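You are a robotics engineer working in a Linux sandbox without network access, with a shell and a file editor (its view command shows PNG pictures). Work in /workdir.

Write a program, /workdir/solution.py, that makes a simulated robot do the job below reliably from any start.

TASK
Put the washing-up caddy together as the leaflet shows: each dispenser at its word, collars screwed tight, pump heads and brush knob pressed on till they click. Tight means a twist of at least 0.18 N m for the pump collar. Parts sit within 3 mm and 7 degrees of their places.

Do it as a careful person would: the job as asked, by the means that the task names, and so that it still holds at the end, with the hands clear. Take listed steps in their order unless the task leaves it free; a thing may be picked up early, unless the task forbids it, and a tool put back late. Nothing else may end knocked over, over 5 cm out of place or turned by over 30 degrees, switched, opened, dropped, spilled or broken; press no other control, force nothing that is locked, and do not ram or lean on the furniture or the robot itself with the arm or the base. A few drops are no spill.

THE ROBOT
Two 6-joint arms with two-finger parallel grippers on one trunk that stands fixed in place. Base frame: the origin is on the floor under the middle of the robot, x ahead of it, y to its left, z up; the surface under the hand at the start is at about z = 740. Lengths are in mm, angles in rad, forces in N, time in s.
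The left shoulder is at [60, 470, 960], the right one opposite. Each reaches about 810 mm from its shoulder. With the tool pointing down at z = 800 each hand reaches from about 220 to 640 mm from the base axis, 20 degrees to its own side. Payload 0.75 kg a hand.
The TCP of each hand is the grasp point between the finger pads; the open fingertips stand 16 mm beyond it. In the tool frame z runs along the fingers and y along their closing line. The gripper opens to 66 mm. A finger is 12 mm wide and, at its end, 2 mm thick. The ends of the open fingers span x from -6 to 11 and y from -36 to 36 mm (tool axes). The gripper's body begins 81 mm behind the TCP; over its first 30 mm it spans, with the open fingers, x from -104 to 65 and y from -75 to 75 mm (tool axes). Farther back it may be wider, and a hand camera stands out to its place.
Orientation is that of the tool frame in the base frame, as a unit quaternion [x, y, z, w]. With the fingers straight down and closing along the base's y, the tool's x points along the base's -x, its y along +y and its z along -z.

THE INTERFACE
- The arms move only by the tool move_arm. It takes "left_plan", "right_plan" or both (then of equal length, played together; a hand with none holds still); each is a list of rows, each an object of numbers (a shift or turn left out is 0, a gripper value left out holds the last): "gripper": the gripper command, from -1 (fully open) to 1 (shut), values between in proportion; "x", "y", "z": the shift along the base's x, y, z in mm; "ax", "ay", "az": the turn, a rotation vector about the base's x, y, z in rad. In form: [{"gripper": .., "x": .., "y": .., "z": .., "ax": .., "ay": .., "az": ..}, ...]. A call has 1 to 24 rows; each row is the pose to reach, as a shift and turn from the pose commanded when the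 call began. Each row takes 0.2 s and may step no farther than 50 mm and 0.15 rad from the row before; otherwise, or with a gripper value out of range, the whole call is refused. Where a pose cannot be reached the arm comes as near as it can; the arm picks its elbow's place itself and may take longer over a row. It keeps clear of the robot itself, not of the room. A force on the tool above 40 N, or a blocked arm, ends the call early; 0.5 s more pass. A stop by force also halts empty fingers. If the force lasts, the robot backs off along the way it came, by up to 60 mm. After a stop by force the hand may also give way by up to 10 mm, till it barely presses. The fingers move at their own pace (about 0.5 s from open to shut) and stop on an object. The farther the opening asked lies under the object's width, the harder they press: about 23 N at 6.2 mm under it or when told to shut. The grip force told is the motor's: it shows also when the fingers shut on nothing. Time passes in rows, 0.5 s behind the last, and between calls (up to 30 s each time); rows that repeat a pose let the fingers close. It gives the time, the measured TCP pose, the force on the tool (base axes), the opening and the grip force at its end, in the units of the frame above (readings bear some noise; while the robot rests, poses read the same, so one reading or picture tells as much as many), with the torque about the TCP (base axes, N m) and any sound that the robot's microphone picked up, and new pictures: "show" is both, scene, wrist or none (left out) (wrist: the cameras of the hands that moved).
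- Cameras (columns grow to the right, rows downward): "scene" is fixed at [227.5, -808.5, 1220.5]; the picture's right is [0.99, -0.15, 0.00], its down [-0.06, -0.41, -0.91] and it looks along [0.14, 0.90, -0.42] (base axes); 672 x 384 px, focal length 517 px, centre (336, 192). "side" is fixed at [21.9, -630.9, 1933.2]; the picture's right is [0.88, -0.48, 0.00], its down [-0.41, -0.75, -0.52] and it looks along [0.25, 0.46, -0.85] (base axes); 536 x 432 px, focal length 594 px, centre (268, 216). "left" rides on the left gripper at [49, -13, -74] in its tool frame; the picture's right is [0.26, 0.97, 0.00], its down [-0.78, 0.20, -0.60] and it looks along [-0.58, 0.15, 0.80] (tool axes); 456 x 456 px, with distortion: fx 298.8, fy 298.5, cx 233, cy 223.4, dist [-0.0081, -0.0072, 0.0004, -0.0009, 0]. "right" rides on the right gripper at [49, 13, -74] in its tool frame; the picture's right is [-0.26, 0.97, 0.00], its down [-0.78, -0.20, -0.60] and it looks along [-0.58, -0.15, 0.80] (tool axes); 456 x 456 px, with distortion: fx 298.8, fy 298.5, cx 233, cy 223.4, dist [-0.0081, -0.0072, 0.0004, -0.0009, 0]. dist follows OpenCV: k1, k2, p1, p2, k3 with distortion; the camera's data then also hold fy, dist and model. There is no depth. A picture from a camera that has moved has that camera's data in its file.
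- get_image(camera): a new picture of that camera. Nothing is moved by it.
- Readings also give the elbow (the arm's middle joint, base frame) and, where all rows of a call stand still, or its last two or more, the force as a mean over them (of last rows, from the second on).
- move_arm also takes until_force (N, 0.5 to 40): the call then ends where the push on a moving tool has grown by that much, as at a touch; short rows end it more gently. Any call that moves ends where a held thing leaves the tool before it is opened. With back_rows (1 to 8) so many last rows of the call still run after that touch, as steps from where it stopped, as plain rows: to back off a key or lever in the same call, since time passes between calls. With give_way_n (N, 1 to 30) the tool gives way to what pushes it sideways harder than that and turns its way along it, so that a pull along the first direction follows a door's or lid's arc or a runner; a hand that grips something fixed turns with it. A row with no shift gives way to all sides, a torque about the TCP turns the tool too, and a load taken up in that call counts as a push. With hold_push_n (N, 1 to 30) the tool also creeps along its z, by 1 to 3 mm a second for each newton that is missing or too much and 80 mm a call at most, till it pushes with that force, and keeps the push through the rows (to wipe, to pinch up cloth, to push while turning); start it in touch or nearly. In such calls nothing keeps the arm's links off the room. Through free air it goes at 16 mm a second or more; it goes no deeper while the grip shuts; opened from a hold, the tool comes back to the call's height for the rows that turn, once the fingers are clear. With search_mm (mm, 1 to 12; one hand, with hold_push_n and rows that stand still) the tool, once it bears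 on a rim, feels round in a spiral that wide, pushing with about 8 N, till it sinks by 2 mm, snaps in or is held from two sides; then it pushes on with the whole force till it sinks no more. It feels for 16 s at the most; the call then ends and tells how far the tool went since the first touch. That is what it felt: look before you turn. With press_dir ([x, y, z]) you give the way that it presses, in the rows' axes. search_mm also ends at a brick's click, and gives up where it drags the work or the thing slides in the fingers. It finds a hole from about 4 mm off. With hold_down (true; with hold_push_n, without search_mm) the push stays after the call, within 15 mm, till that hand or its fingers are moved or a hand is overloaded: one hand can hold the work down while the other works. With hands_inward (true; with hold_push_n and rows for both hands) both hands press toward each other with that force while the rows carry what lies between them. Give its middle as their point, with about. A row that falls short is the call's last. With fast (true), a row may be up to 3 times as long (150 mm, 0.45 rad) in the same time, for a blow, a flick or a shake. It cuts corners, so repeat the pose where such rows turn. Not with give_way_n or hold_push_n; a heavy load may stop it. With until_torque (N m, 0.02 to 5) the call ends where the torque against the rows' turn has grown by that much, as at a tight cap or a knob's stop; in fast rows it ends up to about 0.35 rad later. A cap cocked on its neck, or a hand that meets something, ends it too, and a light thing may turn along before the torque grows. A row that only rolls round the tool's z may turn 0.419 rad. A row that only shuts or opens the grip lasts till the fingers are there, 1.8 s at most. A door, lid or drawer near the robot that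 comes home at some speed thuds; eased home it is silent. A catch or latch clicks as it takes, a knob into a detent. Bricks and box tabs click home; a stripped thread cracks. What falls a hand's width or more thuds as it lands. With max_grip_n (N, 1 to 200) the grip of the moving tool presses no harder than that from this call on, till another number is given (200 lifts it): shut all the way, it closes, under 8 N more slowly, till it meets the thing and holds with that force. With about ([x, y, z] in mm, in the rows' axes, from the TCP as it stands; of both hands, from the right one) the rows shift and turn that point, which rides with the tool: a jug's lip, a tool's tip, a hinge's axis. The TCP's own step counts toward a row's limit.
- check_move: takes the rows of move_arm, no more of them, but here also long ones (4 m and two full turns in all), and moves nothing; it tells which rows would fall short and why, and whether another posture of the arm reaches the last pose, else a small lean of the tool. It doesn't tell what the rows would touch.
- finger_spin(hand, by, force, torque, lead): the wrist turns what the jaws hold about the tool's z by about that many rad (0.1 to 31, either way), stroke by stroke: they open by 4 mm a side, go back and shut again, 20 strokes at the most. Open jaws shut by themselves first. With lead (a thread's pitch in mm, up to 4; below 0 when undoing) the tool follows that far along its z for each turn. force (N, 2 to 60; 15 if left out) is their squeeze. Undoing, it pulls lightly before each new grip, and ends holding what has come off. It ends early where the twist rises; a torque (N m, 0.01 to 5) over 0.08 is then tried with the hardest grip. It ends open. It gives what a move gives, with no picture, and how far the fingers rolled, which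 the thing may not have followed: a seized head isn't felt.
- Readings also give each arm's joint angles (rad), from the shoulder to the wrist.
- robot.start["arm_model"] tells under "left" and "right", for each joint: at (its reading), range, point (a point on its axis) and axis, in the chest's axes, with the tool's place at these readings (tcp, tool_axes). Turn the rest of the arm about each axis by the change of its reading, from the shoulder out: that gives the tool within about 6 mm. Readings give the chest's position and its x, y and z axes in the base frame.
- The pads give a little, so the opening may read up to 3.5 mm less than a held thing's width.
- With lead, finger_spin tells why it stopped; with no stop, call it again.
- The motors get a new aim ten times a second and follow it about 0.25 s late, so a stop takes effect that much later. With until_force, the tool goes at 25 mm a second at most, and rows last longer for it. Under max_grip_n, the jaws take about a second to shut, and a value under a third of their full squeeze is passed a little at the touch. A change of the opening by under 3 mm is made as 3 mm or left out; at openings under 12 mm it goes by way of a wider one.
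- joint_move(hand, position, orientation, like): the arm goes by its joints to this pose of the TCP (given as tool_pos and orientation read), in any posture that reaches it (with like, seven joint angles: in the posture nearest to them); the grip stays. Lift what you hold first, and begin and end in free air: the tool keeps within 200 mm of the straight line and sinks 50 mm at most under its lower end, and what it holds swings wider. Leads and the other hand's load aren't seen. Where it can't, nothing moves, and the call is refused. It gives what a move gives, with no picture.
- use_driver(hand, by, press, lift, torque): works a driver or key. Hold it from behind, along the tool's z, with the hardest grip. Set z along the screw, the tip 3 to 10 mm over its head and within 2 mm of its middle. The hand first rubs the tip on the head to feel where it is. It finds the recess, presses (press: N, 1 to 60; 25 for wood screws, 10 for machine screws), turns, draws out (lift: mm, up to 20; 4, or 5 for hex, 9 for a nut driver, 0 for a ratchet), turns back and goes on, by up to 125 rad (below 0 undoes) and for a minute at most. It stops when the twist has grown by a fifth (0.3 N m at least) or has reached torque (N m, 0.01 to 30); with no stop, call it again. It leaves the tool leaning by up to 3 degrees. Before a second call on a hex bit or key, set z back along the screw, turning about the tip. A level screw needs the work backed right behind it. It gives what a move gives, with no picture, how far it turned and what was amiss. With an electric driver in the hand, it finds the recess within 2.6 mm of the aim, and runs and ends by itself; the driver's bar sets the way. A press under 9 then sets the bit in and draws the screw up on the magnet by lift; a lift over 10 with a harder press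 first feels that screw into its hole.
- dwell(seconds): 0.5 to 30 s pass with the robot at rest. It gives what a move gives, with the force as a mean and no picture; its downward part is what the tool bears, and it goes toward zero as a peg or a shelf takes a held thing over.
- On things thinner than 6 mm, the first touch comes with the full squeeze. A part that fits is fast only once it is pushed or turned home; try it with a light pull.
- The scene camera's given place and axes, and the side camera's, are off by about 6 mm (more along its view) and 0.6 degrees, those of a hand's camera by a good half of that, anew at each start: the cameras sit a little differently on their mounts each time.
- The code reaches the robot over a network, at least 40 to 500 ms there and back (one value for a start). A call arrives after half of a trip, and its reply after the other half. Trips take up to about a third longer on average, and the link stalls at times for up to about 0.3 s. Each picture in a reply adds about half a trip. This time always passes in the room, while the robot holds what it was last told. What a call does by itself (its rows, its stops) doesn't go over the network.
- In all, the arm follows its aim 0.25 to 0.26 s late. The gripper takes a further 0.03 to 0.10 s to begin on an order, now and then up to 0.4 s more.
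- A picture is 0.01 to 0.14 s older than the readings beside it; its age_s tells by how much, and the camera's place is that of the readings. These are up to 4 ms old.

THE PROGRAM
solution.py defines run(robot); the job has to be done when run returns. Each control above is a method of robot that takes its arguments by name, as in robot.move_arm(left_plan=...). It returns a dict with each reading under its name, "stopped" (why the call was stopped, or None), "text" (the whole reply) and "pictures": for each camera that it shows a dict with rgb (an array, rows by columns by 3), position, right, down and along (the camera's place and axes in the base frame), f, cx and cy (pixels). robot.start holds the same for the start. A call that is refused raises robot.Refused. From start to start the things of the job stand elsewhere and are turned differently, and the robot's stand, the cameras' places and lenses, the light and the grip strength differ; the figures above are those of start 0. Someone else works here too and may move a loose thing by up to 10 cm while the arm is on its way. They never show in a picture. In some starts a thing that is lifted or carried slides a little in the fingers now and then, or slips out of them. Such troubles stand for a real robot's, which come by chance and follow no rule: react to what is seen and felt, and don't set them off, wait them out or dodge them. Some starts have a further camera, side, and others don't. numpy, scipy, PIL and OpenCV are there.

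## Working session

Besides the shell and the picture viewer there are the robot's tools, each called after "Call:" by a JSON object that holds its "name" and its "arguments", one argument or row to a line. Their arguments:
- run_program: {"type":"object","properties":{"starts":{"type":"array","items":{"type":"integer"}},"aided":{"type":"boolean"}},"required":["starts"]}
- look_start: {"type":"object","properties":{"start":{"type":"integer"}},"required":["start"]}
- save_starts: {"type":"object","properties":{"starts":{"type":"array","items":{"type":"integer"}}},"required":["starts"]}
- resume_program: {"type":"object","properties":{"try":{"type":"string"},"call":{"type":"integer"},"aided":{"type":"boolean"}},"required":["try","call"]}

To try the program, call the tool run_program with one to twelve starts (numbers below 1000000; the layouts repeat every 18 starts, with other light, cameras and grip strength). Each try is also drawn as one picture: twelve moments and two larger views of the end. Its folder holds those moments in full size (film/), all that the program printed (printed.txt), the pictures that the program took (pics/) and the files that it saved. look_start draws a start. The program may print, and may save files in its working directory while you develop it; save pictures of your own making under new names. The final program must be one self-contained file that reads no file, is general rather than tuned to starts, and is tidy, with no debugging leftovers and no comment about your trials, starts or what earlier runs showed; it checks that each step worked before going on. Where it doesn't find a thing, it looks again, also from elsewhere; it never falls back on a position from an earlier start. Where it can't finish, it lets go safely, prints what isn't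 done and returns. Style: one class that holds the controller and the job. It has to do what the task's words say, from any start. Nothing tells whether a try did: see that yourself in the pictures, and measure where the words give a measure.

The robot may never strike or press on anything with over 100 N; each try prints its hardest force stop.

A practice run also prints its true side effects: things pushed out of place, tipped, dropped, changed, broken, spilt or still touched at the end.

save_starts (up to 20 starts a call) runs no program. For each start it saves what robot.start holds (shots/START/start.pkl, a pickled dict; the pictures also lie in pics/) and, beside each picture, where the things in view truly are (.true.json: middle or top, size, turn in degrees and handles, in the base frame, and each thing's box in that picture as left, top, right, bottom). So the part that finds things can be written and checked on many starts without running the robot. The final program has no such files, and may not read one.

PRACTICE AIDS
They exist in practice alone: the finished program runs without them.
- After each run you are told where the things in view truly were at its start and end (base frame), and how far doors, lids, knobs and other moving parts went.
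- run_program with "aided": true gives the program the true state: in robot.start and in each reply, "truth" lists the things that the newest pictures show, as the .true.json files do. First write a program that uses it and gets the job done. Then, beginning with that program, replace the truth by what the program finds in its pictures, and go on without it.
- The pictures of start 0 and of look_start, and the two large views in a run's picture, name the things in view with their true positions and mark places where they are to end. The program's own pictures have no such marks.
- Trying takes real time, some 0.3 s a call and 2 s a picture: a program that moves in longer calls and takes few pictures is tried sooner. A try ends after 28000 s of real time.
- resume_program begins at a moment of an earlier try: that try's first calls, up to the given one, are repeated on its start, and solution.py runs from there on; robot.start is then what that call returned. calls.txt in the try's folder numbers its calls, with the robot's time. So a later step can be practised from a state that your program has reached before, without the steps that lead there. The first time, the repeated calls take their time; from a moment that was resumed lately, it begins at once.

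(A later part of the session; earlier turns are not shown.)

View /workdir/v/a.png

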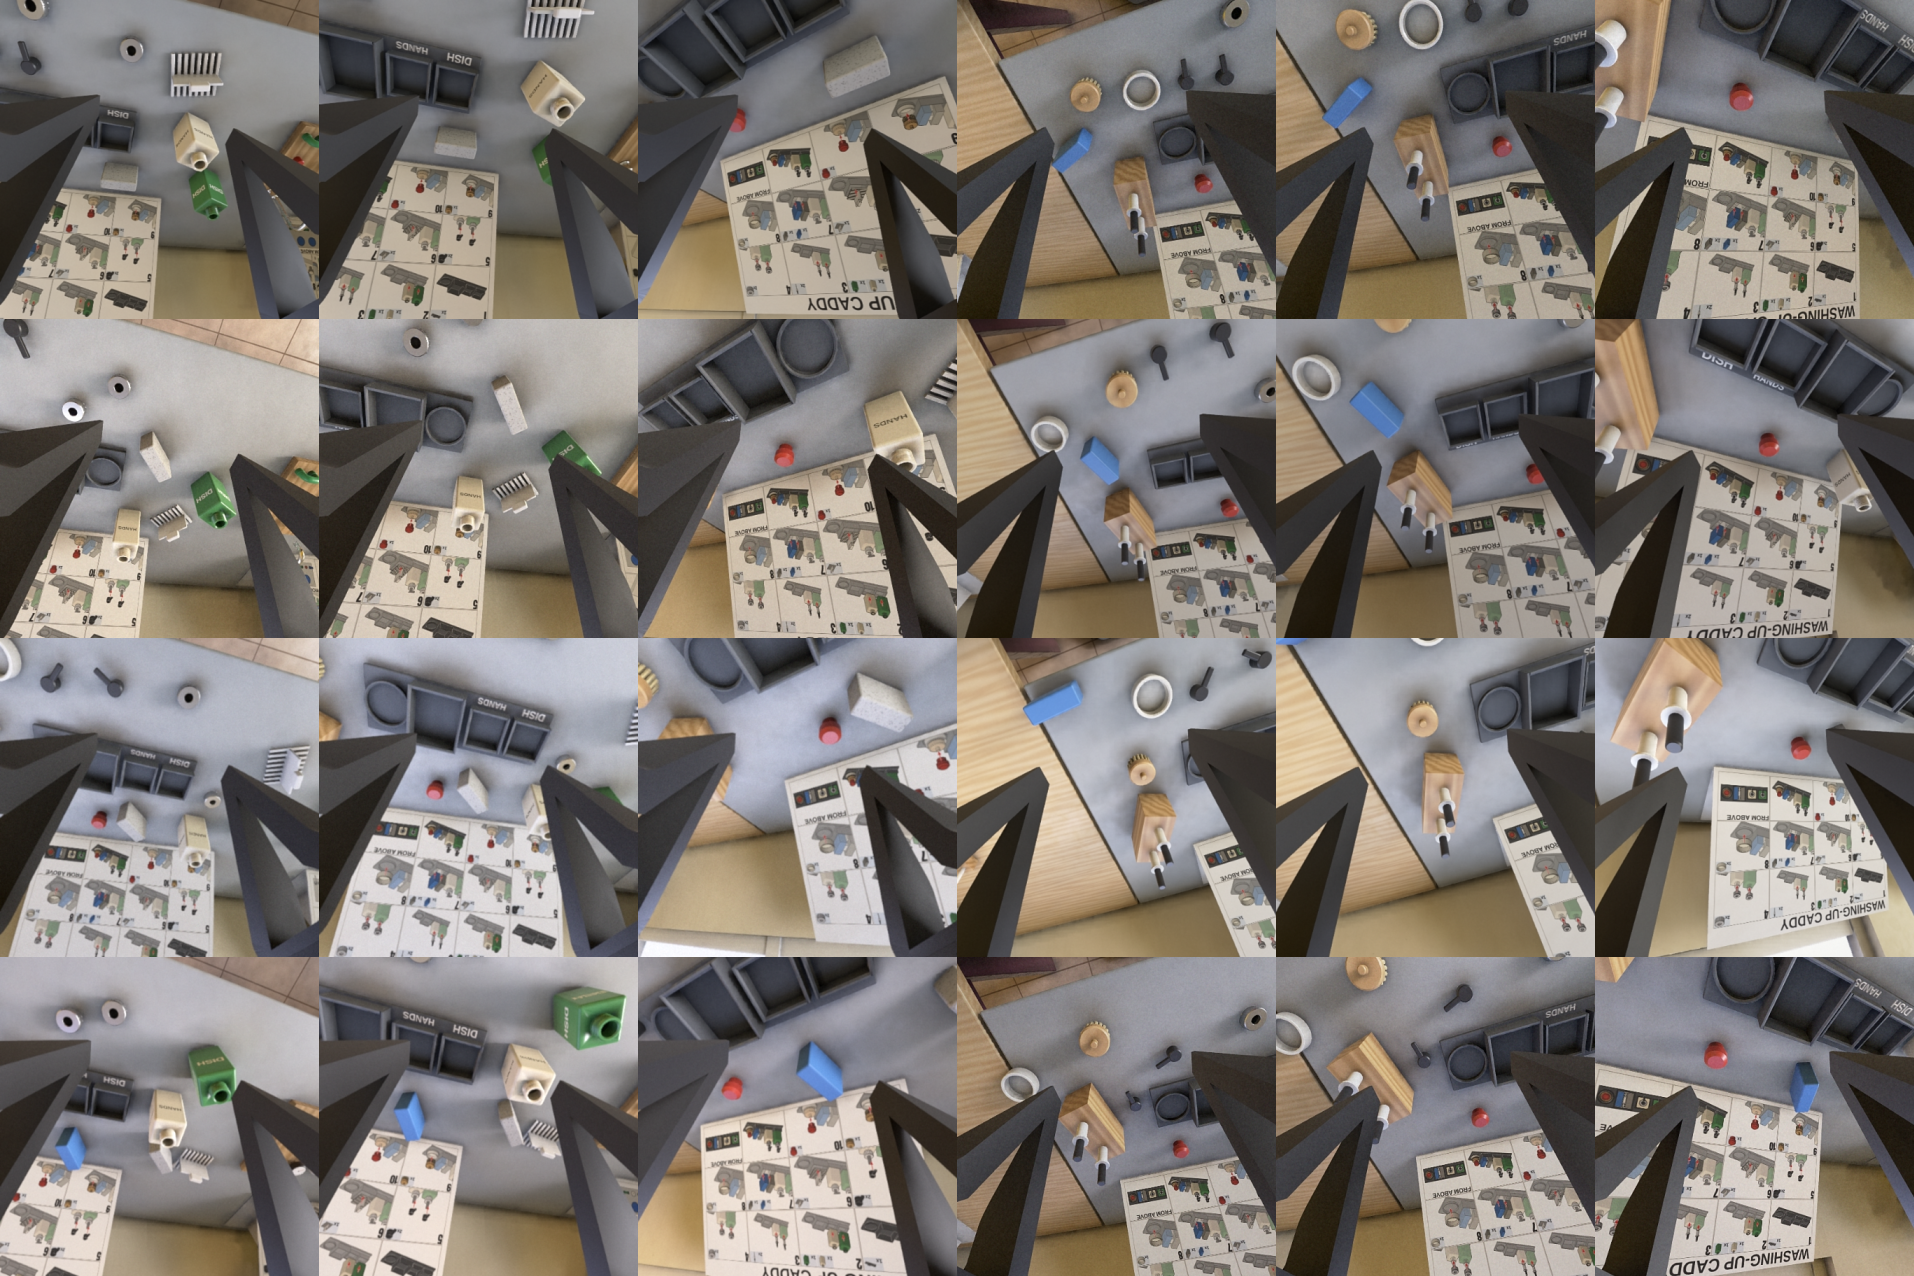

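```bash
cd /workdir; ls; wc src/*; cat src/a_geometry.py
```

```text
e1.py
e2.py
e3.py
e4.py
e5.py
e6.py
fit1.py
fit2.py
fit3.py
fit4.py
fit5.py
fit6.py
fit7.py
fit8.py
kin.py
lay.py
mk.sh
pics
runs
sect.py
shots
show2.py
shp.py
solution.py
src
start0
t1.py
t2.py
t3.py
tools.py
v
vis.py
xlib.py
  174   876  6407 src/a_geometry.py
  191  1324  9942 src/b_shapes.py
  188  1250 10185 src/c_pictures.py
  553  3450 26534 total
"""Puts the washing-up caddy together as its leaflet shows.

The outlines of the parts are fitted to the pictures of the hand cameras. One Kalman filter
holds the places of all parts and the errors of both arms, so every look also calibrates the
arm that takes it. Lengths are in mm, angles in rad; a pose is a 4 x 4 matrix.
"""
from types import SimpleNamespace as Record

import cv2
import numpy as np
from scipy.linalg import block_diag
from scipy.spatial.transform import Rotation

cv2.setNumThreads(1)

TABLE = 740.0
HANDS = ("left", "right")
OTHER = {"left": "right", "right": "left"}
SIDE = {"left": 1, "right": -1}


# ---------------------------------------------------------------- poses

def pose(shift=(0, 0, 0), turn=(0, 0, 0)):
    """The pose, or stack of poses, with this shift and rotation vector."""
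    shift, turn = np.broadcast_arrays(np.asarray(shift, float), np.asarray(turn, float))
    out = np.tile(np.eye(4), shift.shape[:-1] + (1, 1))
    matrices = Rotation.from_rotvec(turn.reshape(-1, 3).copy()).as_matrix()
    out[..., :3, :3] = matrices.reshape(shift.shape + (3,))
    out[..., :3, 3] = shift
    return out


def spin(axis, angle):
    """A turn, or stack of turns, about the x (0), y (1) or z (2) axis."""
    out = np.tile(np.eye(4), np.shape(angle) + (1, 1))
    i, j = (axis + 1) % 3, (axis + 2) % 3
    out[..., i, i] = out[..., j, j] = np.cos(angle)
    out[..., j, i], out[..., i, j] = np.sin(angle), -np.sin(angle)
    return out


def twist(step):
    return pose(step[..., :3], step[..., 3:])


def untwist(frame):
    return np.r_[frame[:3, 3], Rotation.from_matrix(frame[:3, :3]).as_rotvec()]


def inverse(frame):
    return np.linalg.inv(frame)


def carry(frame, points):
    """Points, given in a frame, as seen from outside it."""
    points = np.asarray(points, float)
    if frame.ndim == 2:
        return points @ frame[:3, :3].T + frame[:3, 3]
    return points @ frame[..., :3, :3].swapaxes(-1, -2) + frame[..., None, :3, 3]


def adjoint(frame):
    """Maps a small motion, given in a frame, to the same motion as seen from outside it."""
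    turn = frame[:3, :3]
    return np.block([[turn, np.cross(frame[:3, 3], turn.T).T], [np.zeros((3, 3)), turn]])


def raised(frame, height):
    return pose([0, 0, height]) @ frame


def heading(frame):
    return np.arctan2(frame[1, 0], frame[0, 0])


def lean(frame):
    return np.arccos(np.clip(frame[2, 2], -1, 1))


def upright(frame, height=TABLE):
    return pose([frame[0, 3], frame[1, 3], height], [0, 0, heading(frame)])


def length(vectors):
    return np.linalg.norm(vectors, axis=-1)


def unit(vectors):
    return vectors / np.maximum(length(vectors), 1e-9)[..., None]


def wrap(angle, period=2 * np.pi):
    return (angle + period / 2) % period - period / 2


DOWN = spin(1, np.pi)


# ---------------------------------------------------------------- the arms

SHOULDER = {hand: np.array([60.0, 470.0 * SIDE[hand], 960.0]) for hand in HANDS}
UPPER_ARM, FOREARM, TOOL = np.array([59.55, 0, 300.0]), 300.0, 199.8
JOINTS = [0, 1, 3, 4, 5, 6]
JOINT_LOW = np.array([-3.0, -1.7, 0.3, -2.0, 0.1, -2.95])
JOINT_HIGH = np.array([3.0, 1.2, 2.9, 2.0, 2.1, 2.95])
FRICTION = np.array([3.0, 13.0, 8.5, 3.5, 5.0, 4.0]) / 1000
LINKS = pose([[0, 0, 0], [0, 0, 0], UPPER_ARM, [0, 0, FOREARM], [0, 0, 0], [0, 0, 0], [0, 0, TOOL]])
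AXES = (2, 1, 1, 2, 1, 2)


def senses(hand):
    return np.array([-SIDE[hand] if axis == 2 else 1 for axis in AXES])


def chain(hand, joints):
    """The frames of the six joints and of the tool."""
    frames, frame = [], pose(SHOULDER[hand])
    for link, axis, angle in zip(LINKS, AXES, np.moveaxis(joints * senses(hand), -1, 0)):
        frame = frame @ link @ spin(axis, angle)
        frames.append(frame)
    return frames + [frame @ LINKS[6]]


def forward(hand, joints):
    return chain(hand, joints)[-1]


def jacobian(hand, joints, point):
    """How each joint shifts a point that rides on the tool, and how it turns the tool."""
    frames = chain(hand, joints)
    axes = np.array([frame[:3, axis] for frame, axis in zip(frames, AXES)]) * senses(hand)[:, None]
    return np.c_[np.cross(axes, [point - frame[:3, 3] for frame in frames[:6]]), axes].T


def backward(hand, tool):
    """The joints for a tool pose or a stack of them; NaN where it is out of reach."""
    wrist = tool[..., :3, 3] - TOOL * tool[..., :3, 2] - SHOULDER[hand]
    upper, crook = length(UPPER_ARM), np.arctan2(UPPER_ARM[0], UPPER_ARM[2])
    cosine = (length(wrist) ** 2 - upper ** 2 - FOREARM ** 2) / (2 * upper * FOREARM)
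    bend = np.where(abs(cosine) <= 1, np.arccos(np.clip(cosine, -1, 1)), np.nan)
    waist = np.arctan2(wrist[..., 1], wrist[..., 0])
    shoulder = (np.arctan2(length(wrist[..., :2]), wrist[..., 2]) - crook
                - np.arctan2(FOREARM * np.sin(bend), upper + FOREARM * np.cos(bend)))
    rest = spin(1, -shoulder - bend - crook) @ spin(2, -waist) @ tool
    joints = [waist, shoulder, bend + crook, np.arctan2(rest[..., 1, 2], rest[..., 0, 2]),
              np.arccos(np.clip(rest[..., 2, 2], -1, 1)), np.arctan2(rest[..., 2, 1], -rest[..., 2, 0])]
    return np.stack(joints, -1) * senses(hand)


def read_joints(hand, reading):
    """The joint angles, refined by the finer readings of the tool and the elbow."""
    joints = np.array(reading[hand + "_joint angles"])[JOINTS]
    frames = chain(hand, joints)
    tool, elbow = frames[6], frames[2][:3, 3]
    turn = Rotation.from_quat(reading[hand + "_orientation"]) * Rotation.from_matrix(tool[:3, :3]).inv()
    slopes = np.vstack([jacobian(hand, joints, tool[:3, 3]),
                        jacobian(hand, joints, elbow)[:3] * [1, 1, 0, 0, 0, 0], np.eye(6)])
    misses = np.r_[reading[hand + "_tool_pos"] - tool[:3, 3], turn.as_rotvec(),
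                   reading[hand + "_elbow"] - elbow, np.zeros(6)]
    noise = np.repeat([0.07, 0.0006, 0.3, 0.0006], [3, 3, 3, 6])
    return joints + np.linalg.lstsq(slopes / noise[:, None], misses / noise, rcond=None)[0]


def sag(hand, joints):
    """How far the joints hang behind their aim under the arm's weight."""
    frames = chain(hand, joints)
    elbow, wrist, tool = (length(frames[i][..., :2, 3] - SHOULDER[hand][:2]) for i in (2, 3, 6))
    outer = 4.1 * (wrist - elbow) + 6.9 * ((wrist + tool) / 2 - elbow)
    out = np.zeros(np.shape(joints))
    out[..., 1], out[..., 2] = 3e-6 * (outer + 19 * elbow), 2e-6 * outer
    return out
```

```bash
cd /workdir; cat src/b_shapes.py
```

```text
# ---------------------------------------------------------------- shapes

def lathe(profile, x=0, sides=32):
    """Rings of points round an upright axis, from (radius, height) pairs."""
    angles = np.arange(sides) * 2 * np.pi / sides
    circle = np.c_[np.cos(angles), np.sin(angles)] * (1 + (np.pi / sides) ** 2 / 3)
    return np.array([np.c_[circle * radius + [x, 0], np.full(sides, z)] for radius, z in profile])


def prism(profile, x=0, y=0, bevel=0):
    """Rectangular rings of points, from (half length, half width, height) triples."""
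    rings = []
    for a, b, z in profile:
        cut = min(bevel, a, b)
        half = np.array([(a, b - cut), (a - cut, b), (cut - a, b), (-a, b - cut)] if bevel else [(a, b), (-a, b)])
        rings.append(np.c_[np.r_[half, -half] + [x, y], np.full(2 * len(half), z)])
    return np.array(rings)


def box(a, b, low, high, y=0, bevel=0):
    sides = [(a - bevel, b - bevel, low), (a, b, low + bevel), (a, b, high - bevel), (a - bevel, b - bevel, high)]
    return prism([(0, 0, low)] + (sides if bevel else sides[1:3]) + [(0, 0, high)], 0, y, bevel)


def well(x, a, b, top):
    rim = [(4, 10.3), (4, top - 1.7), (3.2, top), (0, top - 3.6), (0, 10.3)]
    return prism([(a + out, b + out, z) for out, z in rim], x)


def mesh(lofts, crease=62):
    """Faces and edges over stacks of rings; an edge sharper than the crease shows as a line."""
    corners, faces, edges, sides = [], [], [], []
    for loft in lofts:
        rings, count = loft.shape[:2]
        first_corner, first_face = sum(map(len, corners)), sum(map(len, faces))
        ring, place = np.mgrid[:rings - 1, :count]
        here, beside = ring * count + place, ring * count + (place + 1) % count
        corners.append(loft.reshape(-1, 3))
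        faces.append(first_corner + np.dstack([here, beside, beside + count, here + count]).reshape(-1, 4))
        edges.append(first_corner + np.r_[np.dstack([beside, beside + count]),
                                          np.dstack([here, beside])[1:]].reshape(-1, 2))
        sides.append(first_face + np.r_[np.dstack([here, beside]),
                                        np.dstack([here, here - count])[1:]].reshape(-1, 2))
    corners, faces, edges, sides = map(np.concatenate, (corners, faces, edges, sides))
    quads, ends = corners[faces], corners[edges]
    normals = unit(np.cross(quads[:, 2] - quads[:, 0], quads[:, 3] - quads[:, 1]))
    fold = (normals[sides[:, 0]] * normals[sides[:, 1]]).sum(1)
    real = (fold < 0.9999) & (length(normals[sides]).min(1) > 0.5) & (length(ends[:, 0] - ends[:, 1]) > 1e-3)
    middle = (corners.min(0) + corners.max(0)) / 2
    return Record(quads=quads, normals=normals, levels=(normals * quads.mean(1)).sum(1), ends=ends[real],
                  sides=sides[real], sharp=fold[real] < np.cos(np.radians(crease)), corners=corners,
                  middle=middle, radius=length(corners - middle).max())


def outline(shape, eye, step):
    """Points and directions along the edges that face the eye, about one step of angle apart."""
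    facing = (shape.normals @ eye > shape.levels)[shape.sides].sum(1)
    start, end = shape.ends[(facing == 1) | ((facing == 2) & shape.sharp)].swapaxes(0, 1)
    sight = (start + end) / 2 - eye
    spans = length(np.cross(end - start, sight)) / length(sight) ** 2
    passed = np.cumsum(spans)
    marks = np.arange(step / 2, spans.sum(), step)
    edge = np.searchsorted(passed[:-1], marks)
    along = (end - start)[edge]
    return end[edge] - along * ((passed[edge] - marks) / spans[edge])[:, None], unit(along)


def hides(shape, frame, points):
    """Which of the points a shape hides; all is given as seen from the camera."""
    hidden = np.zeros(len(points), bool)
    near = length(np.cross(unit(points), carry(frame, shape.middle))) < shape.radius
    if near.any():
        back = inverse(frame)
        eye, local = back[:3, 3], carry(back, points[near])
        front = shape.normals @ eye > shape.levels
        behind = local @ shape.normals[front].T < shape.levels[front] - 0.3
        quads = shape.quads[front] - eye
        for wall in np.cross(quads, np.roll(quads, -1, 1)).swapaxes(0, 1):
            behind &= (local - eye) @ wall.T <= 1e-3
        hidden[near] = behind.any(1)
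    return hidden


def slab(a, b, low, high, x=0, y=0):
    """A box to keep clear of: middle, half sizes and the radius of its upright edges."""
    return [x, y, (low + high) / 2, a, b, (high - low) / 2, 0]


def drum(radius, low, high, x=0):
    return [x, 0, (low + high) / 2, radius, radius, (high - low) / 2, radius]


def walls(x, a, b, top):
    return [solid for sign in (-1, 1) for solid in (slab(2, b + 4, 10, top, x + sign * (a + 2)),
                                                    slab(a + 4, 2, 10, top, x, sign * (b + 2)))]


def gaps(solids, points):
    """The distance of each point from the nearest of the solids; below zero inside."""
    over = abs(points[..., None, :] - solids[:, :3]) - solids[:, 3:6]
    flat = over[..., :2] + solids[:, 6:]
    across = length(np.maximum(flat, 0)) + np.minimum(flat.max(-1), 0) - solids[:, 6]
    outside = np.hypot(np.maximum(across, 0), np.maximum(over[..., 2], 0))
    return (outside + np.minimum(np.maximum(across, over[..., 2]), 0)).min(-1)


def skin(solids, step):
    """Points spread over the surfaces of the solids."""
    points = []
    for solid in np.array(solids, float):
        axes = [np.linspace(-1, 1, int(np.ceil(2 * half / step)) + 1) for half in solid[3:6]]
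        grid = np.stack(np.meshgrid(*axes), -1).reshape(-1, 3)
        grid = grid[abs(grid).max(1) == 1]
        if solid[6]:
            grid[:, :2] = unit(grid[:, :2]) * abs(grid[:, :2]).max(1, keepdims=True)
        points.append(solid[:3] + grid * solid[3:6])
    return np.concatenate(points)


def finger_loft(sign):
    sections = [(0, 0, 18, 18, -80), (-22, 22, 9.5, 29, -80), (-22, 33.4, 7.6, 29, -61),
                (-22.8, 33.4, 6.7, 28.2, -51.7), (-20.75, 19.2, 5.3, 25.2, -37.9),
                (-1.73, 8.23, 0.1, 1.76, 16), (3, 3, 1, 1, 16)]
    loft = np.array([[(near, outer, z), (far, outer, z), (far, inner, z), (near, inner, z)]
                     for far, near, inner, outer, z in sections])
    return loft[:, ::sign] * [1, sign, 1]


FINGERS = {sign: mesh([finger_loft(sign)], 180) for sign in (1, -1)}
FINGER_SKIN = np.concatenate([np.linspace(finger_loft(1)[5], finger_loft(1)[4], 10).reshape(-1, 3),
                              finger_loft(1)[1:4].reshape(-1, 3), [[3, 1.8, 16]]])
GRIPPER = np.array([slab(30, 75, -118, -81), slab(30, 26, -150, -92, -74), slab(15, 24, -92, -60, 52),
                    slab(34, 32, -235, -118)])
GRIPPER_SKIN = skin(GRIPPER, 19)
PAD = np.array([3.0, 0, 8])


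def sort(lofts, solids, rims, turns, crease=62):
    """A kind of part: its looks, its bulk, the level rims that show from above, and its symmetry."""
    return Record(shape=mesh(lofts, crease), solids=np.array(solids, float), skin=skin(solids, 14),
                  rims=rims, turns=turns)


def ring(radius, z, x=0):
    return lathe([(radius, z)], x, 24)[0]


def frame_of(a, b, z, x=0, y=0):
    return prism([(a, b, z)], x, y)[0]


ROUND = 24
GRID_BARS = np.linspace(-34.4, 34.4, 8)
KINDS = {
    "base": sort(
        [prism([(139.5, 45.7, 0), (139.5, 45.7, 9), (138.2, 44.4, 10.3), (0, 0, 10.3)]),
         well(-108.1, 25.6, 25.6, 31), well(-42.1, 25.6, 25.6, 31), well(33.65, 33.8, 37.8, 41.1),
         lathe([(32.3, 10.3), (32.3, 18.2), (28.3, 18.2), (28.3, 10.3)], 105.8)],
        [slab(140, 46, 0, 10), drum(32.3, 10, 18, 105.8)]
        + walls(-108, 25.6, 25.6, 31) + walls(-42, 25.6, 25.6, 31) + walls(33.7, 33.8, 37.8, 41),
        [frame_of(139.5, 45.7, 10), frame_of(28, 28, 31, -108), frame_of(28, 28, 31, -42),
         frame_of(36, 40, 41, 33.7), ring(30, 18, 106)], 1, 60),
    "block": sort([box(27.8, 59.8, 0, 72)], [slab(28, 60, 0, 72)], [frame_of(28, 60, 72)], 2),
    "bottle": sort(
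        [box(25, 25, 0, 90.6, bevel=3.1), lathe([(12, 90.6), (12, 108), (8, 108), (8, 90.7)])],
        [slab(25, 25, 0, 90.5), drum(12, 90, 108)], [frame_of(24, 24, 90), ring(8, 108), ring(12, 108)], 4),
    "pump": sort(
        [lathe([(0, -100), (2.5, -100), (2.5, -38), (7.7, -38), (7.7, 0), (11.4, 0), (11.4, 1.5), (5.75, 1.5),
                (5.75, 34.3), (5.1, 35), (0, 35)], sides=24)],
        [drum(2.5, -100, -38), drum(7.7, -38, 0), drum(11.4, 0, 1.5), drum(5.75, 1.5, 35)],
        [ring(5.7, 35), ring(11.4, 1.5)], ROUND, 50),
    "collar": sort([lathe([(0, 0), (15.4, 0), (15.4, 17), (6.05, 17), (6.05, 15)])],
                   [drum(16, 0, 17)], [ring(15.4, 17), ring(6, 17), ring(6, 17)], ROUND),
    "head": sort(
        [lathe([(0, 0), (10.2, 0), (10.2, 19), (9.2, 20), (0, 20)], sides=24), box(3.65, 13, 14, 19.1, -21.5, 0.8)],
        [drum(10.3, 0, 20), slab(3.7, 13, 14, 19, 0, -21.5)], [ring(10, 19), frame_of(3.6, 12, 19, 0, -22.5)], 1),
    "grid": sort(
        [box(33, 2.6, 0, 5.6, y) for y in GRID_BARS] + [box(2, 35.4, 5, 41.9), box(4.95, 13.8, 41.1, 56, bevel=1.2)],
        [slab(33, 37, 0, 5.6), slab(2, 35.5, 5, 42), slab(5, 14, 41, 56)],
        [frame_of(33, 2.6, 5, 0, y) for y in GRID_BARS] + [frame_of(5, 14, 56), frame_of(2, 35, 42)], 2),
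    "bar": sort([box(12.5, 35, 0, 54, bevel=2.2)], [slab(12.5, 35, 0, 54)], [frame_of(12, 34.5, 53)], 2),
    "dish": sort([lathe([(0, 0), (28, 0), (28, 24), (22.7, 24), (22.7, 6.7), (0, 6.7)])],
                 [drum(28, 0, 24)], [ring(28, 24), ring(22.7, 24)], ROUND),
    "brush": sort(
        [lathe([(0, 0), (20.6, 0), (20.6, 21.5), (22, 21.5), (22, 34.7), (4.9, 34.7), (4.9, 48), (0, 48)])],
        [drum(20.6, 0, 21), drum(22, 21, 35), drum(5, 35, 48)], [ring(22, 35), ring(4.9, 48)], ROUND),
    "knob": sort([lathe([(0, 0), (11.3, 0), (11.3, 15.3), (16, 15.8), (16, 26.8), (10.95, 32), (0, 32)])],
                 [drum(11.3, 0, 15), drum(16, 15, 32)], [ring(11, 32), ring(16, 27)], ROUND, 30),
}
```

```bash
cd /workdir; cat src/c_pictures.py; cat tools.py; cat xlib.py
```

```text
# ---------------------------------------------------------------- pictures

def make_view(picture, hand, joints, opening):
    logs = np.log(picture["rgb"].astype(np.float32) + 30)
    return Record(hand=hand, joints=joints, opening=opening, logs=cv2.GaussianBlur(logs, (0, 0), 0.7), fields={},
                  focal=np.array([picture["f"], picture.get("fy", picture["f"])]),
                  centre=np.array([picture["cx"], picture["cy"]]) - 0.5, dist=picture.get("dist", np.zeros(5)))


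def project(view, points):
    depth = np.maximum(points[..., 2], 1)
    x, y = points[..., 0] / depth, points[..., 1] / depth
    k1, k2, p1, p2, k3 = view.dist
    out = np.minimum(x * x + y * y, 2)
    gain = 1 + out * (k1 + out * (k2 + out * k3))
    return np.stack([x * gain + 2 * p1 * x * y + p2 * (out + 2 * x * x),
                     y * gain + 2 * p2 * x * y + p1 * (out + 2 * y * y)], -1) * view.focal + view.centre


def in_picture(view, pixels):
    return ((pixels > 3) & (pixels < np.array(view.logs.shape[1::-1]) - 4)).all(-1)


def pick_up(image, pixels, border=cv2.BORDER_REPLICATE):
    """The image's values at a two-dimensional array of pixels."""
    return cv2.remap(image, pixels.astype(np.float32), None, cv2.INTER_LINEAR, borderMode=border)


def edge_field(view, blur):
    """At each pixel the strength of the edge, as a vector at twice the angle of its normal."""
    if 0 not in view.fields:
        dx, dy = cv2.Sobel(view.logs, -1, 1, 0) / 8, cv2.Sobel(view.logs, -1, 0, 1) / 8
        field = np.dstack([(dx * dx - dy * dy).mean(2), (2 * dx * dy).mean(2)])
        strength = np.maximum(np.sqrt(length(field)) - 0.004, 0)
        view.fields[0] = unit(field) * (strength / (strength + 0.02))[..., None]
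    if blur not in view.fields:
        field = view.fields[0]
        view.fields[blur] = cv2.GaussianBlur(field, (0, 0), blur) - cv2.GaussianBlur(field, (0, 0), 3 * blur + 2)
    return view.fields[blur]


def doubled(normals):
    return np.stack([normals[..., 0] ** 2 - normals[..., 1] ** 2, 2 * normals[..., 0] * normals[..., 1]], -1)


def trace(view, shape, frame, screens, step=4):
    """The visible marks on a shape's outline: place, pixel, normal, and how a motion shifts them along it."""
    local, along = outline(shape, inverse(frame)[:3, 3], step / view.focal[0])
    points = carry(frame, local)
    kept = np.flatnonzero(in_picture(view, project(view, points)) & (points[:, 2] > 10))
    for screen in screens:
        if len(kept):
            kept = kept[~hides(*screen, points[kept])]
    local, points = local[kept], points[kept]
    pixels = project(view, points)
    normals = unit(project(view, carry(frame, local + 0.1 * along[kept])) - pixels)[:, ::-1] * [1, -1]
    across = normals * view.focal / points[:, 2:]
    pull = np.c_[across, -(across * points[:, :2]).sum(1) / points[:, 2]] @ frame[:3, :3]
    return Record(local=local, pixels=pixels, normals=normals, slopes=np.c_[pull, np.cross(local, pull)],
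                  blur=0.15 * view.focal[0] / points[:, 2])


def edges_near(view, marks, reach):
    """The offsets and weights of the picture's edges along the normal of each mark."""
    steps = np.arange(-reach - 0.5, reach + 0.6, 0.5)
    line = marks.pixels[:, None] + steps[:, None] * marks.normals[:, None]
    aside = marks.normals[:, None, ::-1] * [1.5, -1.5]
    values = sum(pick_up(view.logs, line + k * aside) for k in (-1, 0, 1)) / 3
    rise = np.sqrt(((values[:, 2:] - values[:, :-2]) ** 2).mean(2))
    before, here, after = rise[:, :-2], rise[:, 1:-1], rise[:, 2:]
    peak = (here >= before) & (here > after) & (here > 0.012)
    offsets = steps[2:-2] + 0.25 * (before - after) / np.minimum(before - 2 * here + after, -1e-6)
    return np.where(peak, offsets, 0), np.where(peak, (here - 0.012) / (here + 0.04), 0)


def fit_outlines(view, items, screens, spread, start, rounds):
    """Fits (shape, frame) items to a picture, given the joint covariance of their small motions."""
    motions = np.array(start, float)
    for widths in rounds:
        placed = [(shape, frame @ twist(motion)) for (shape, frame), motion in zip(items, motions)]
        traces = [trace(view, *item, placed + screens) for item in placed]
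        found = [edges_near(view, marks, int(2.5 * widths[0]) + 2) if len(marks.local) else None for marks in traces]
        begun = motions
        for width in widths:
            grips, pulls = np.zeros((len(items), 6, 6)), np.zeros((len(items), 6))
            quality = np.zeros(len(items))
            for i, marks in enumerate(traces):
                if found[i]:
                    offsets, weights = found[i]
                    shifts, slack = marks.slopes @ (motions[i] - begun[i]), np.hypot(width, marks.blur)
                    weights = weights * np.exp(-0.5 * ((offsets - shifts[:, None]) / slack[:, None]) ** 2)
                    total = weights.sum(1)
                    misses = (weights * offsets).sum(1) / np.maximum(total, 1e-9) - shifts
                    trust = total / (total + 0.03)
                    weighted = marks.slopes.T * trust / (4 * slack ** 2)
                    grips[i], pulls[i] = weighted @ marks.slopes, weighted @ (misses + marks.slopes @ motions[i])
                    quality[i] = np.mean(trust * np.exp(-0.6 * (misses / slack) ** 2))
            grip = block_diag(*grips)
            damping = np.linalg.inv(np.eye(len(grip)) + grip @ spread)
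            news = damping @ pulls.ravel()
            motions = (spread @ news).reshape(-1, 6)
    return Record(motions=motions, news=news, gain=damping @ grip, quality=quality, traces=traces)


def search_outline(view, shape, frame, screens, spread, random):
    """Likely motions of an item whose place is known too roughly for a direct fit."""
    marks = trace(view, shape, frame, screens + [(shape, frame)], 3)
    if len(marks.local) < 12:
        return np.zeros((1, 6))
    chosen = np.linspace(0, len(marks.local) - 1, 110).astype(int)
    values, vectors = np.linalg.eigh(spread)
    root = vectors * np.sqrt(np.maximum(values, 0))
    scale = np.sqrt(((marks.slopes @ root) ** 2).mean(0))
    draws = 1.3 * random.standard_normal((5000, 6))
    for blur, keep in ((3, 40), (2, 20), (1.2, 10), (1.2, 10)):
        pixels = project(view, carry(frame @ twist(draws @ root.T), marks.local[chosen]))
        match = pick_up(edge_field(view, blur), pixels, cv2.BORDER_CONSTANT) * doubled(marks.normals[chosen])
        best = draws[np.argsort(0.001 * (draws ** 2).sum(1) - match.sum(2).mean(1))[:keep]]
        jitter = np.minimum(0.45 * blur / np.maximum(scale, 1e-6), 0.5)
        draws = np.r_[best, np.repeat(best, 40, 0) + jitter * random.standard_normal((40 * keep, 6))]
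    apart = [best[0]]
    for draw in best:
        if all(length((draw - other) * scale) > 3 for other in apart):
            apart.append(draw)
    return np.array(apart[:3]) @ root.T


CELL = 2.0
FLOOR = np.stack(np.meshgrid(np.arange(210, 730, CELL), np.arange(-470, 560, CELL), indexing="ij"), -1)


def free_mask(view, screens):
    """Where in the picture the fingers don't block the sight."""
    mask = np.ones(view.logs.shape[:2], np.float32)
    for shape, frame in screens:
        for quad in project(view, carry(frame, shape.quads)):
            cv2.fillConvexPoly(mask, np.clip(quad, -2000, 2000).astype(np.int32), 0)
    return cv2.erode(mask, np.ones((13, 13)), borderValue=0)


def plan_view(sights, height, blur):
    """The edges of several (view, camera, mask) sights, laid on one level plane."""
    total, weight = np.zeros(FLOOR.shape, np.float32), np.zeros(FLOOR.shape[:2], np.float32)
    plane = np.dstack([FLOOR, np.full(FLOOR.shape[:2], height)])[::4, ::4]
    for view, camera, mask in sights:
        coarse = project(view, carry(inverse(camera), plane)).astype(np.float32)
        cells = np.dstack(np.meshgrid(np.arange(FLOOR.shape[1]), np.arange(FLOOR.shape[0]))) / 4
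        pixels = pick_up(coarse, cells)
        seen = pick_up(mask, pixels, cv2.BORDER_CONSTANT) > 0.5
        field = pick_up(edge_field(view, blur), pixels)[seen]
        angle = np.arctan2(field[:, 1], field[:, 0]) / 2
        normals = np.c_[np.cos(angle), np.sin(angle)]
        level = np.stack([(pick_up(slope, cells)[seen] * normals).sum(1)
                          for slope in np.gradient(coarse, axis=(0, 1))], -1)
        total[seen] += doubled(unit(level)) * length(field)[:, None]
        weight[seen] += 1
    return total / (weight[..., None] + 0.5)


def rim_matches(kind, plane_at, floor, count):
    """The upright poses at which a kind's rims best match the edges on their planes."""
    points, normals = [], []
    for rim in kind.rims:
        ahead = np.roll(rim, -1, 0) - rim
        for corner, edge in zip(rim, ahead):
            pieces = int(np.ceil(length(edge) / max(4, kind.shape.radius / 9)))
            points += [corner + edge * (k + 0.5) / pieces for k in range(pieces)]
            normals += [unit(np.array([edge[1], -edge[0], 0]))] * pieces
    points, normals = np.array(points), np.array(normals)
    extent = length(points[:, :2]).max()
    margin = int(extent / CELL) + 2
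    planes = {z: np.pad(plane_at(floor + z).transpose(2, 0, 1), ((0, 0), (margin, margin), (margin, margin)))
              for z in set(points[:, 2])}
    rows, columns = FLOOR.shape[:2]
    best, best_yaw = np.full((rows, columns), -1, np.float32), np.zeros((rows, columns))
    for yaw in [0] if kind.turns == ROUND else np.arange(0, 2 * np.pi / kind.turns, max(3.5 / extent, 0.04)):
        score = np.zeros((rows, columns), np.float32)
        cells = np.round(carry(spin(2, yaw), points)[:, :2] / CELL).astype(int) + margin
        for (i, j), z, weights in zip(cells, points[:, 2], doubled(carry(spin(2, yaw), normals)) / len(points)):
            for plane, weight in zip(planes[z], weights):
                score = cv2.scaleAdd(plane[i:i + rows, j:j + columns], weight, score)
        best_yaw[score > best] = yaw
        best = np.maximum(best, score)
    peaks = np.argwhere(best == cv2.dilate(best, np.ones((7, 7))))
    peaks = peaks[np.argsort(-best[tuple(peaks.T)])[:count]]
    return [pose([*FLOOR[i, j], floor], [0, 0, best_yaw[i, j]]) for i, j in peaks]


import numpy as np, cv2, json, pickle, glob, os
from PIL import Image
def mont(ims, cols, out, scale=1):
    ims=[cv2.resize(i,None,fx=scale,fy=scale,interpolation=cv2.INTER_CUBIC if scale>1 else cv2.INTER_AREA) for i in ims]
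    h=max(i.shape[0] for i in ims); w=max(i.shape[1] for i in ims)
    rows=(len(ims)+cols-1)//cols
    M=np.zeros((rows*h,cols*w,3),np.uint8)
    for k,i in enumerate(ims):
        r,c=divmod(k,cols); M[r*h:r*h+i.shape[0],c*w:c*w+i.shape[1]]=i
    Image.fromarray(M).save(out)
def rd(p): return np.array(Image.open(p).convert('RGB'))
def truth(s):
    T={}
    for p in glob.glob(f'shots/{s}/pics/000_*.true.json'):
        for t in json.load(open(p))['things']:
            T.setdefault((t['name'],tuple(t['centre'])),t)
    return [T[k] for k in sorted(T)]
def ray(c,u,v):
    d=np.array(c['right'])*(u-c['cx'])/c['f']+np.array(c['down'])*(v-c['cy'])/c['f']+np.array(c['along'])
    return np.array(c['position']),d/np.linalg.norm(d)
def tri(rs):
    A=np.zeros((3,3));b=np.zeros(3)
    for o,d in rs:
        M=np.eye(3)-np.outer(d,d);A+=M;b+=M@o
    return np.linalg.solve(A,b)
def onz(c,u,v,z):
    o,d=ray(c,u,v); return o+d*(z-o[2])/d[2]
def start(s): return pickle.load(open(f'shots/{s}/start.pkl','rb'))
def load(run):
    return pickle.load(open(f'runs/{run}/log.pkl','rb'))
def pics(run,tag=None):
    out=[]
    for i,r in enumerate(load(run)):
        for c,p in (r.get('pictures') or {}).items():
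            if c in('left','right') and (tag is None or r['tag'].startswith(tag)): out.append((i,c,p,r))
    return out
import numpy as np, pickle, time
from scipy.spatial.transform import Rotation as Rot
def rv(v): return Rot.from_rotvec(v).as_matrix()
def vr(R): return Rot.from_matrix(R).as_rotvec()
def Rz(a): c,s=np.cos(a),np.sin(a); return np.array([[c,-s,0],[s,c,0],[0,0,1]])
def Ry(a): c,s=np.cos(a),np.sin(a); return np.array([[c,0,s],[0,1,0],[-s,0,c]])
def Rx(a): c,s=np.cos(a),np.sin(a); return np.array([[1,0,0],[0,c,-s],[0,s,c]])
DOWN=np.array([[-1.,0,0],[0,1,0],[0,0,-1]])
IDX=[0,1,3,4,5,6]
SH={'left':np.array([60,470,960.]),'right':np.array([60,-470,960.])}
SG={'left':-1,'right':1}
CAMT={'left':np.array([49,-13,-74.]),'right':np.array([49,13,-74.])}
def fk(h,q,jac=False):
    s=SG[h]
    R1=Rz(s*q[0]); R2=R1@Ry(q[1]); e=SH[h]+R2@[59.55,0,300]; R3=R2@Ry(q[2]); w=e+R3@[0,0,300]
    R4=R3@Rz(s*q[3]); R5=R4@Ry(q[4]); R=R5@Rz(s*q[5]); p=w+R[:,2]*199.8
    if not jac: return p,R
    A=np.array([[0,0,s],R1[:,1],R1[:,1],s*R3[:,2],R4[:,1],s*R[:,2]]); P=np.array([SH[h],SH[h],e,w,w,w])
    return p,R,np.vstack([np.cross(A,p-P).T,A.T])
def ik(h,p,R):
    s=SG[h]; w=p-R[:,2]*199.8-SH[h]
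    a=np.arctan2(w[1],w[0]); r=np.hypot(w[0],w[1]); d=np.linalg.norm(w); L=np.hypot(59.55,300); off=np.arctan2(59.55,300)
    c=(d*d-L*L-9e4)/(2*L*300)
    if abs(c)>1: return None
    b=np.arccos(c); q2=np.arctan2(r,w[2])-np.arctan2(300*np.sin(b),L+300*np.cos(b))-off; q3=b+off
    M=(Rz(a)@Ry(q2+q3)).T@R
    q4=np.arctan2(M[1,2],M[0,2]); q5=np.arccos(M[2,2]); q6=np.arctan2(M[2,1],-M[2,0])
    if abs(q4)>2.2: q4,q5,q6=q4-np.pi*np.sign(q4),-q5,q6-np.pi*np.sign(q6)
    return np.array([s*a,q2,q3,s*q4,q5,s*q6])
class X:
    def __init__(s,robot):
        s.r=robot; s.last=robot.start; s.log=[]
        s.cmd={h:s.q(h) for h in('left','right')}
        s.rec('start',robot.start)
    def q(s,h): return np.array(s.last[h+'_joint angles'])[IDX]
    def pose(s,h):
        return np.array(s.last[h+'_tool_pos']),Rot.from_quat(s.last[h+'_orientation']).as_matrix()
    def rec(s,tag,r):
        s.last=r; d=dict(r); d['tag']=tag; d['cmd']=dict(s.cmd); d['wall']=time.time(); s.log.append(d)
    def goq(s,h,q,grip=None,step=40,hold=0,tag='',n=None,**kw):
        q0=s.cmd[h]; p0,R0=fk(h,q0)
        if n is None:
            P=[fk(h,q0+(q-q0)*t) for t in np.linspace(0,1,21)]
            n=int(max(1,np.ceil(20*max(np.linalg.norm(a[0]-b[0]) for a,b in zip(P,P[1:]))/step),np.ceil(20*max(np.linalg.norm(vr(a[1]@b[1].T)) for a,b in zip(P,P[1:]))/0.14)))
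        if n+hold>24:
            s.goq(h,(q0+q)/2,grip,step)
            return s.goq(h,q,grip,step,hold,tag,**kw)
        rows=[]
        for i in list(range(1,n+1))+[n]*hold:
            p,R=fk(h,q0+(q-q0)*i/n)
            a=p-p0; b=vr(R@R0.T)
            row=dict(x=a[0],y=a[1],z=a[2],ax=b[0],ay=b[1],az=b[2])
            row={k:float(v) for k,v in row.items()}
            if grip is not None: row['gripper']=grip
            rows.append(row)
        r=s.r.move_arm(**{h+'_plan':rows},**kw)
        s.cmd[h]=np.array(q); s.rec(tag,r); s.show(h,tag)
        return r
    def path(s,h,Q,tag,**kw):
        p0,R0=fk(h,s.cmd[h]); rows=[]
        for q in Q:
            p,R=fk(h,q); rows.append(dict(zip(('x','y','z','ax','ay','az'),map(float,np.r_[p-p0,vr(R@R0.T)]))))
        r=s.r.move_arm(**{h+'_plan':rows},**kw); s.cmd[h]=np.array(Q[-1]); s.rec(tag,r); return r
    def show(s,h,tag):
        r=s.last; q=s.cmd[h]
        p,R,J=fk(h,s.q(h),True); tau=J.T@np.r_[np.array(r[h+'_force'])/1000,r[h+'_wrist_torque']]
        np.set_printoptions(suppress=True,linewidth=250)
        print(file=open("log.txt","a"),*(f"{tag:10s}",h[0],r['clock'],'dq',((q-s.q(h))*1000).round(),'tau',tau.round(2),'perr',(s.pose(h)[0]-fk(h,q)[0]).round(1),'w',r[h+'_grip_width'],r[h+'_grip_force'],r['stopped'] or '',[k+str(r[k]) for k in r if "reach" in k or "sound" in k] or ""))
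    def go(s,h,p,R,**kw):
        q=ik(h,np.array(p,float),R)
        if q is None or q[2]<0.35 or abs(q[5])>3.0: print('unreachable',h,p); return None
        return s.goq(h,q,**kw)
    def save(s): pickle.dump(s.log,open('log.pkl','wb'))
```

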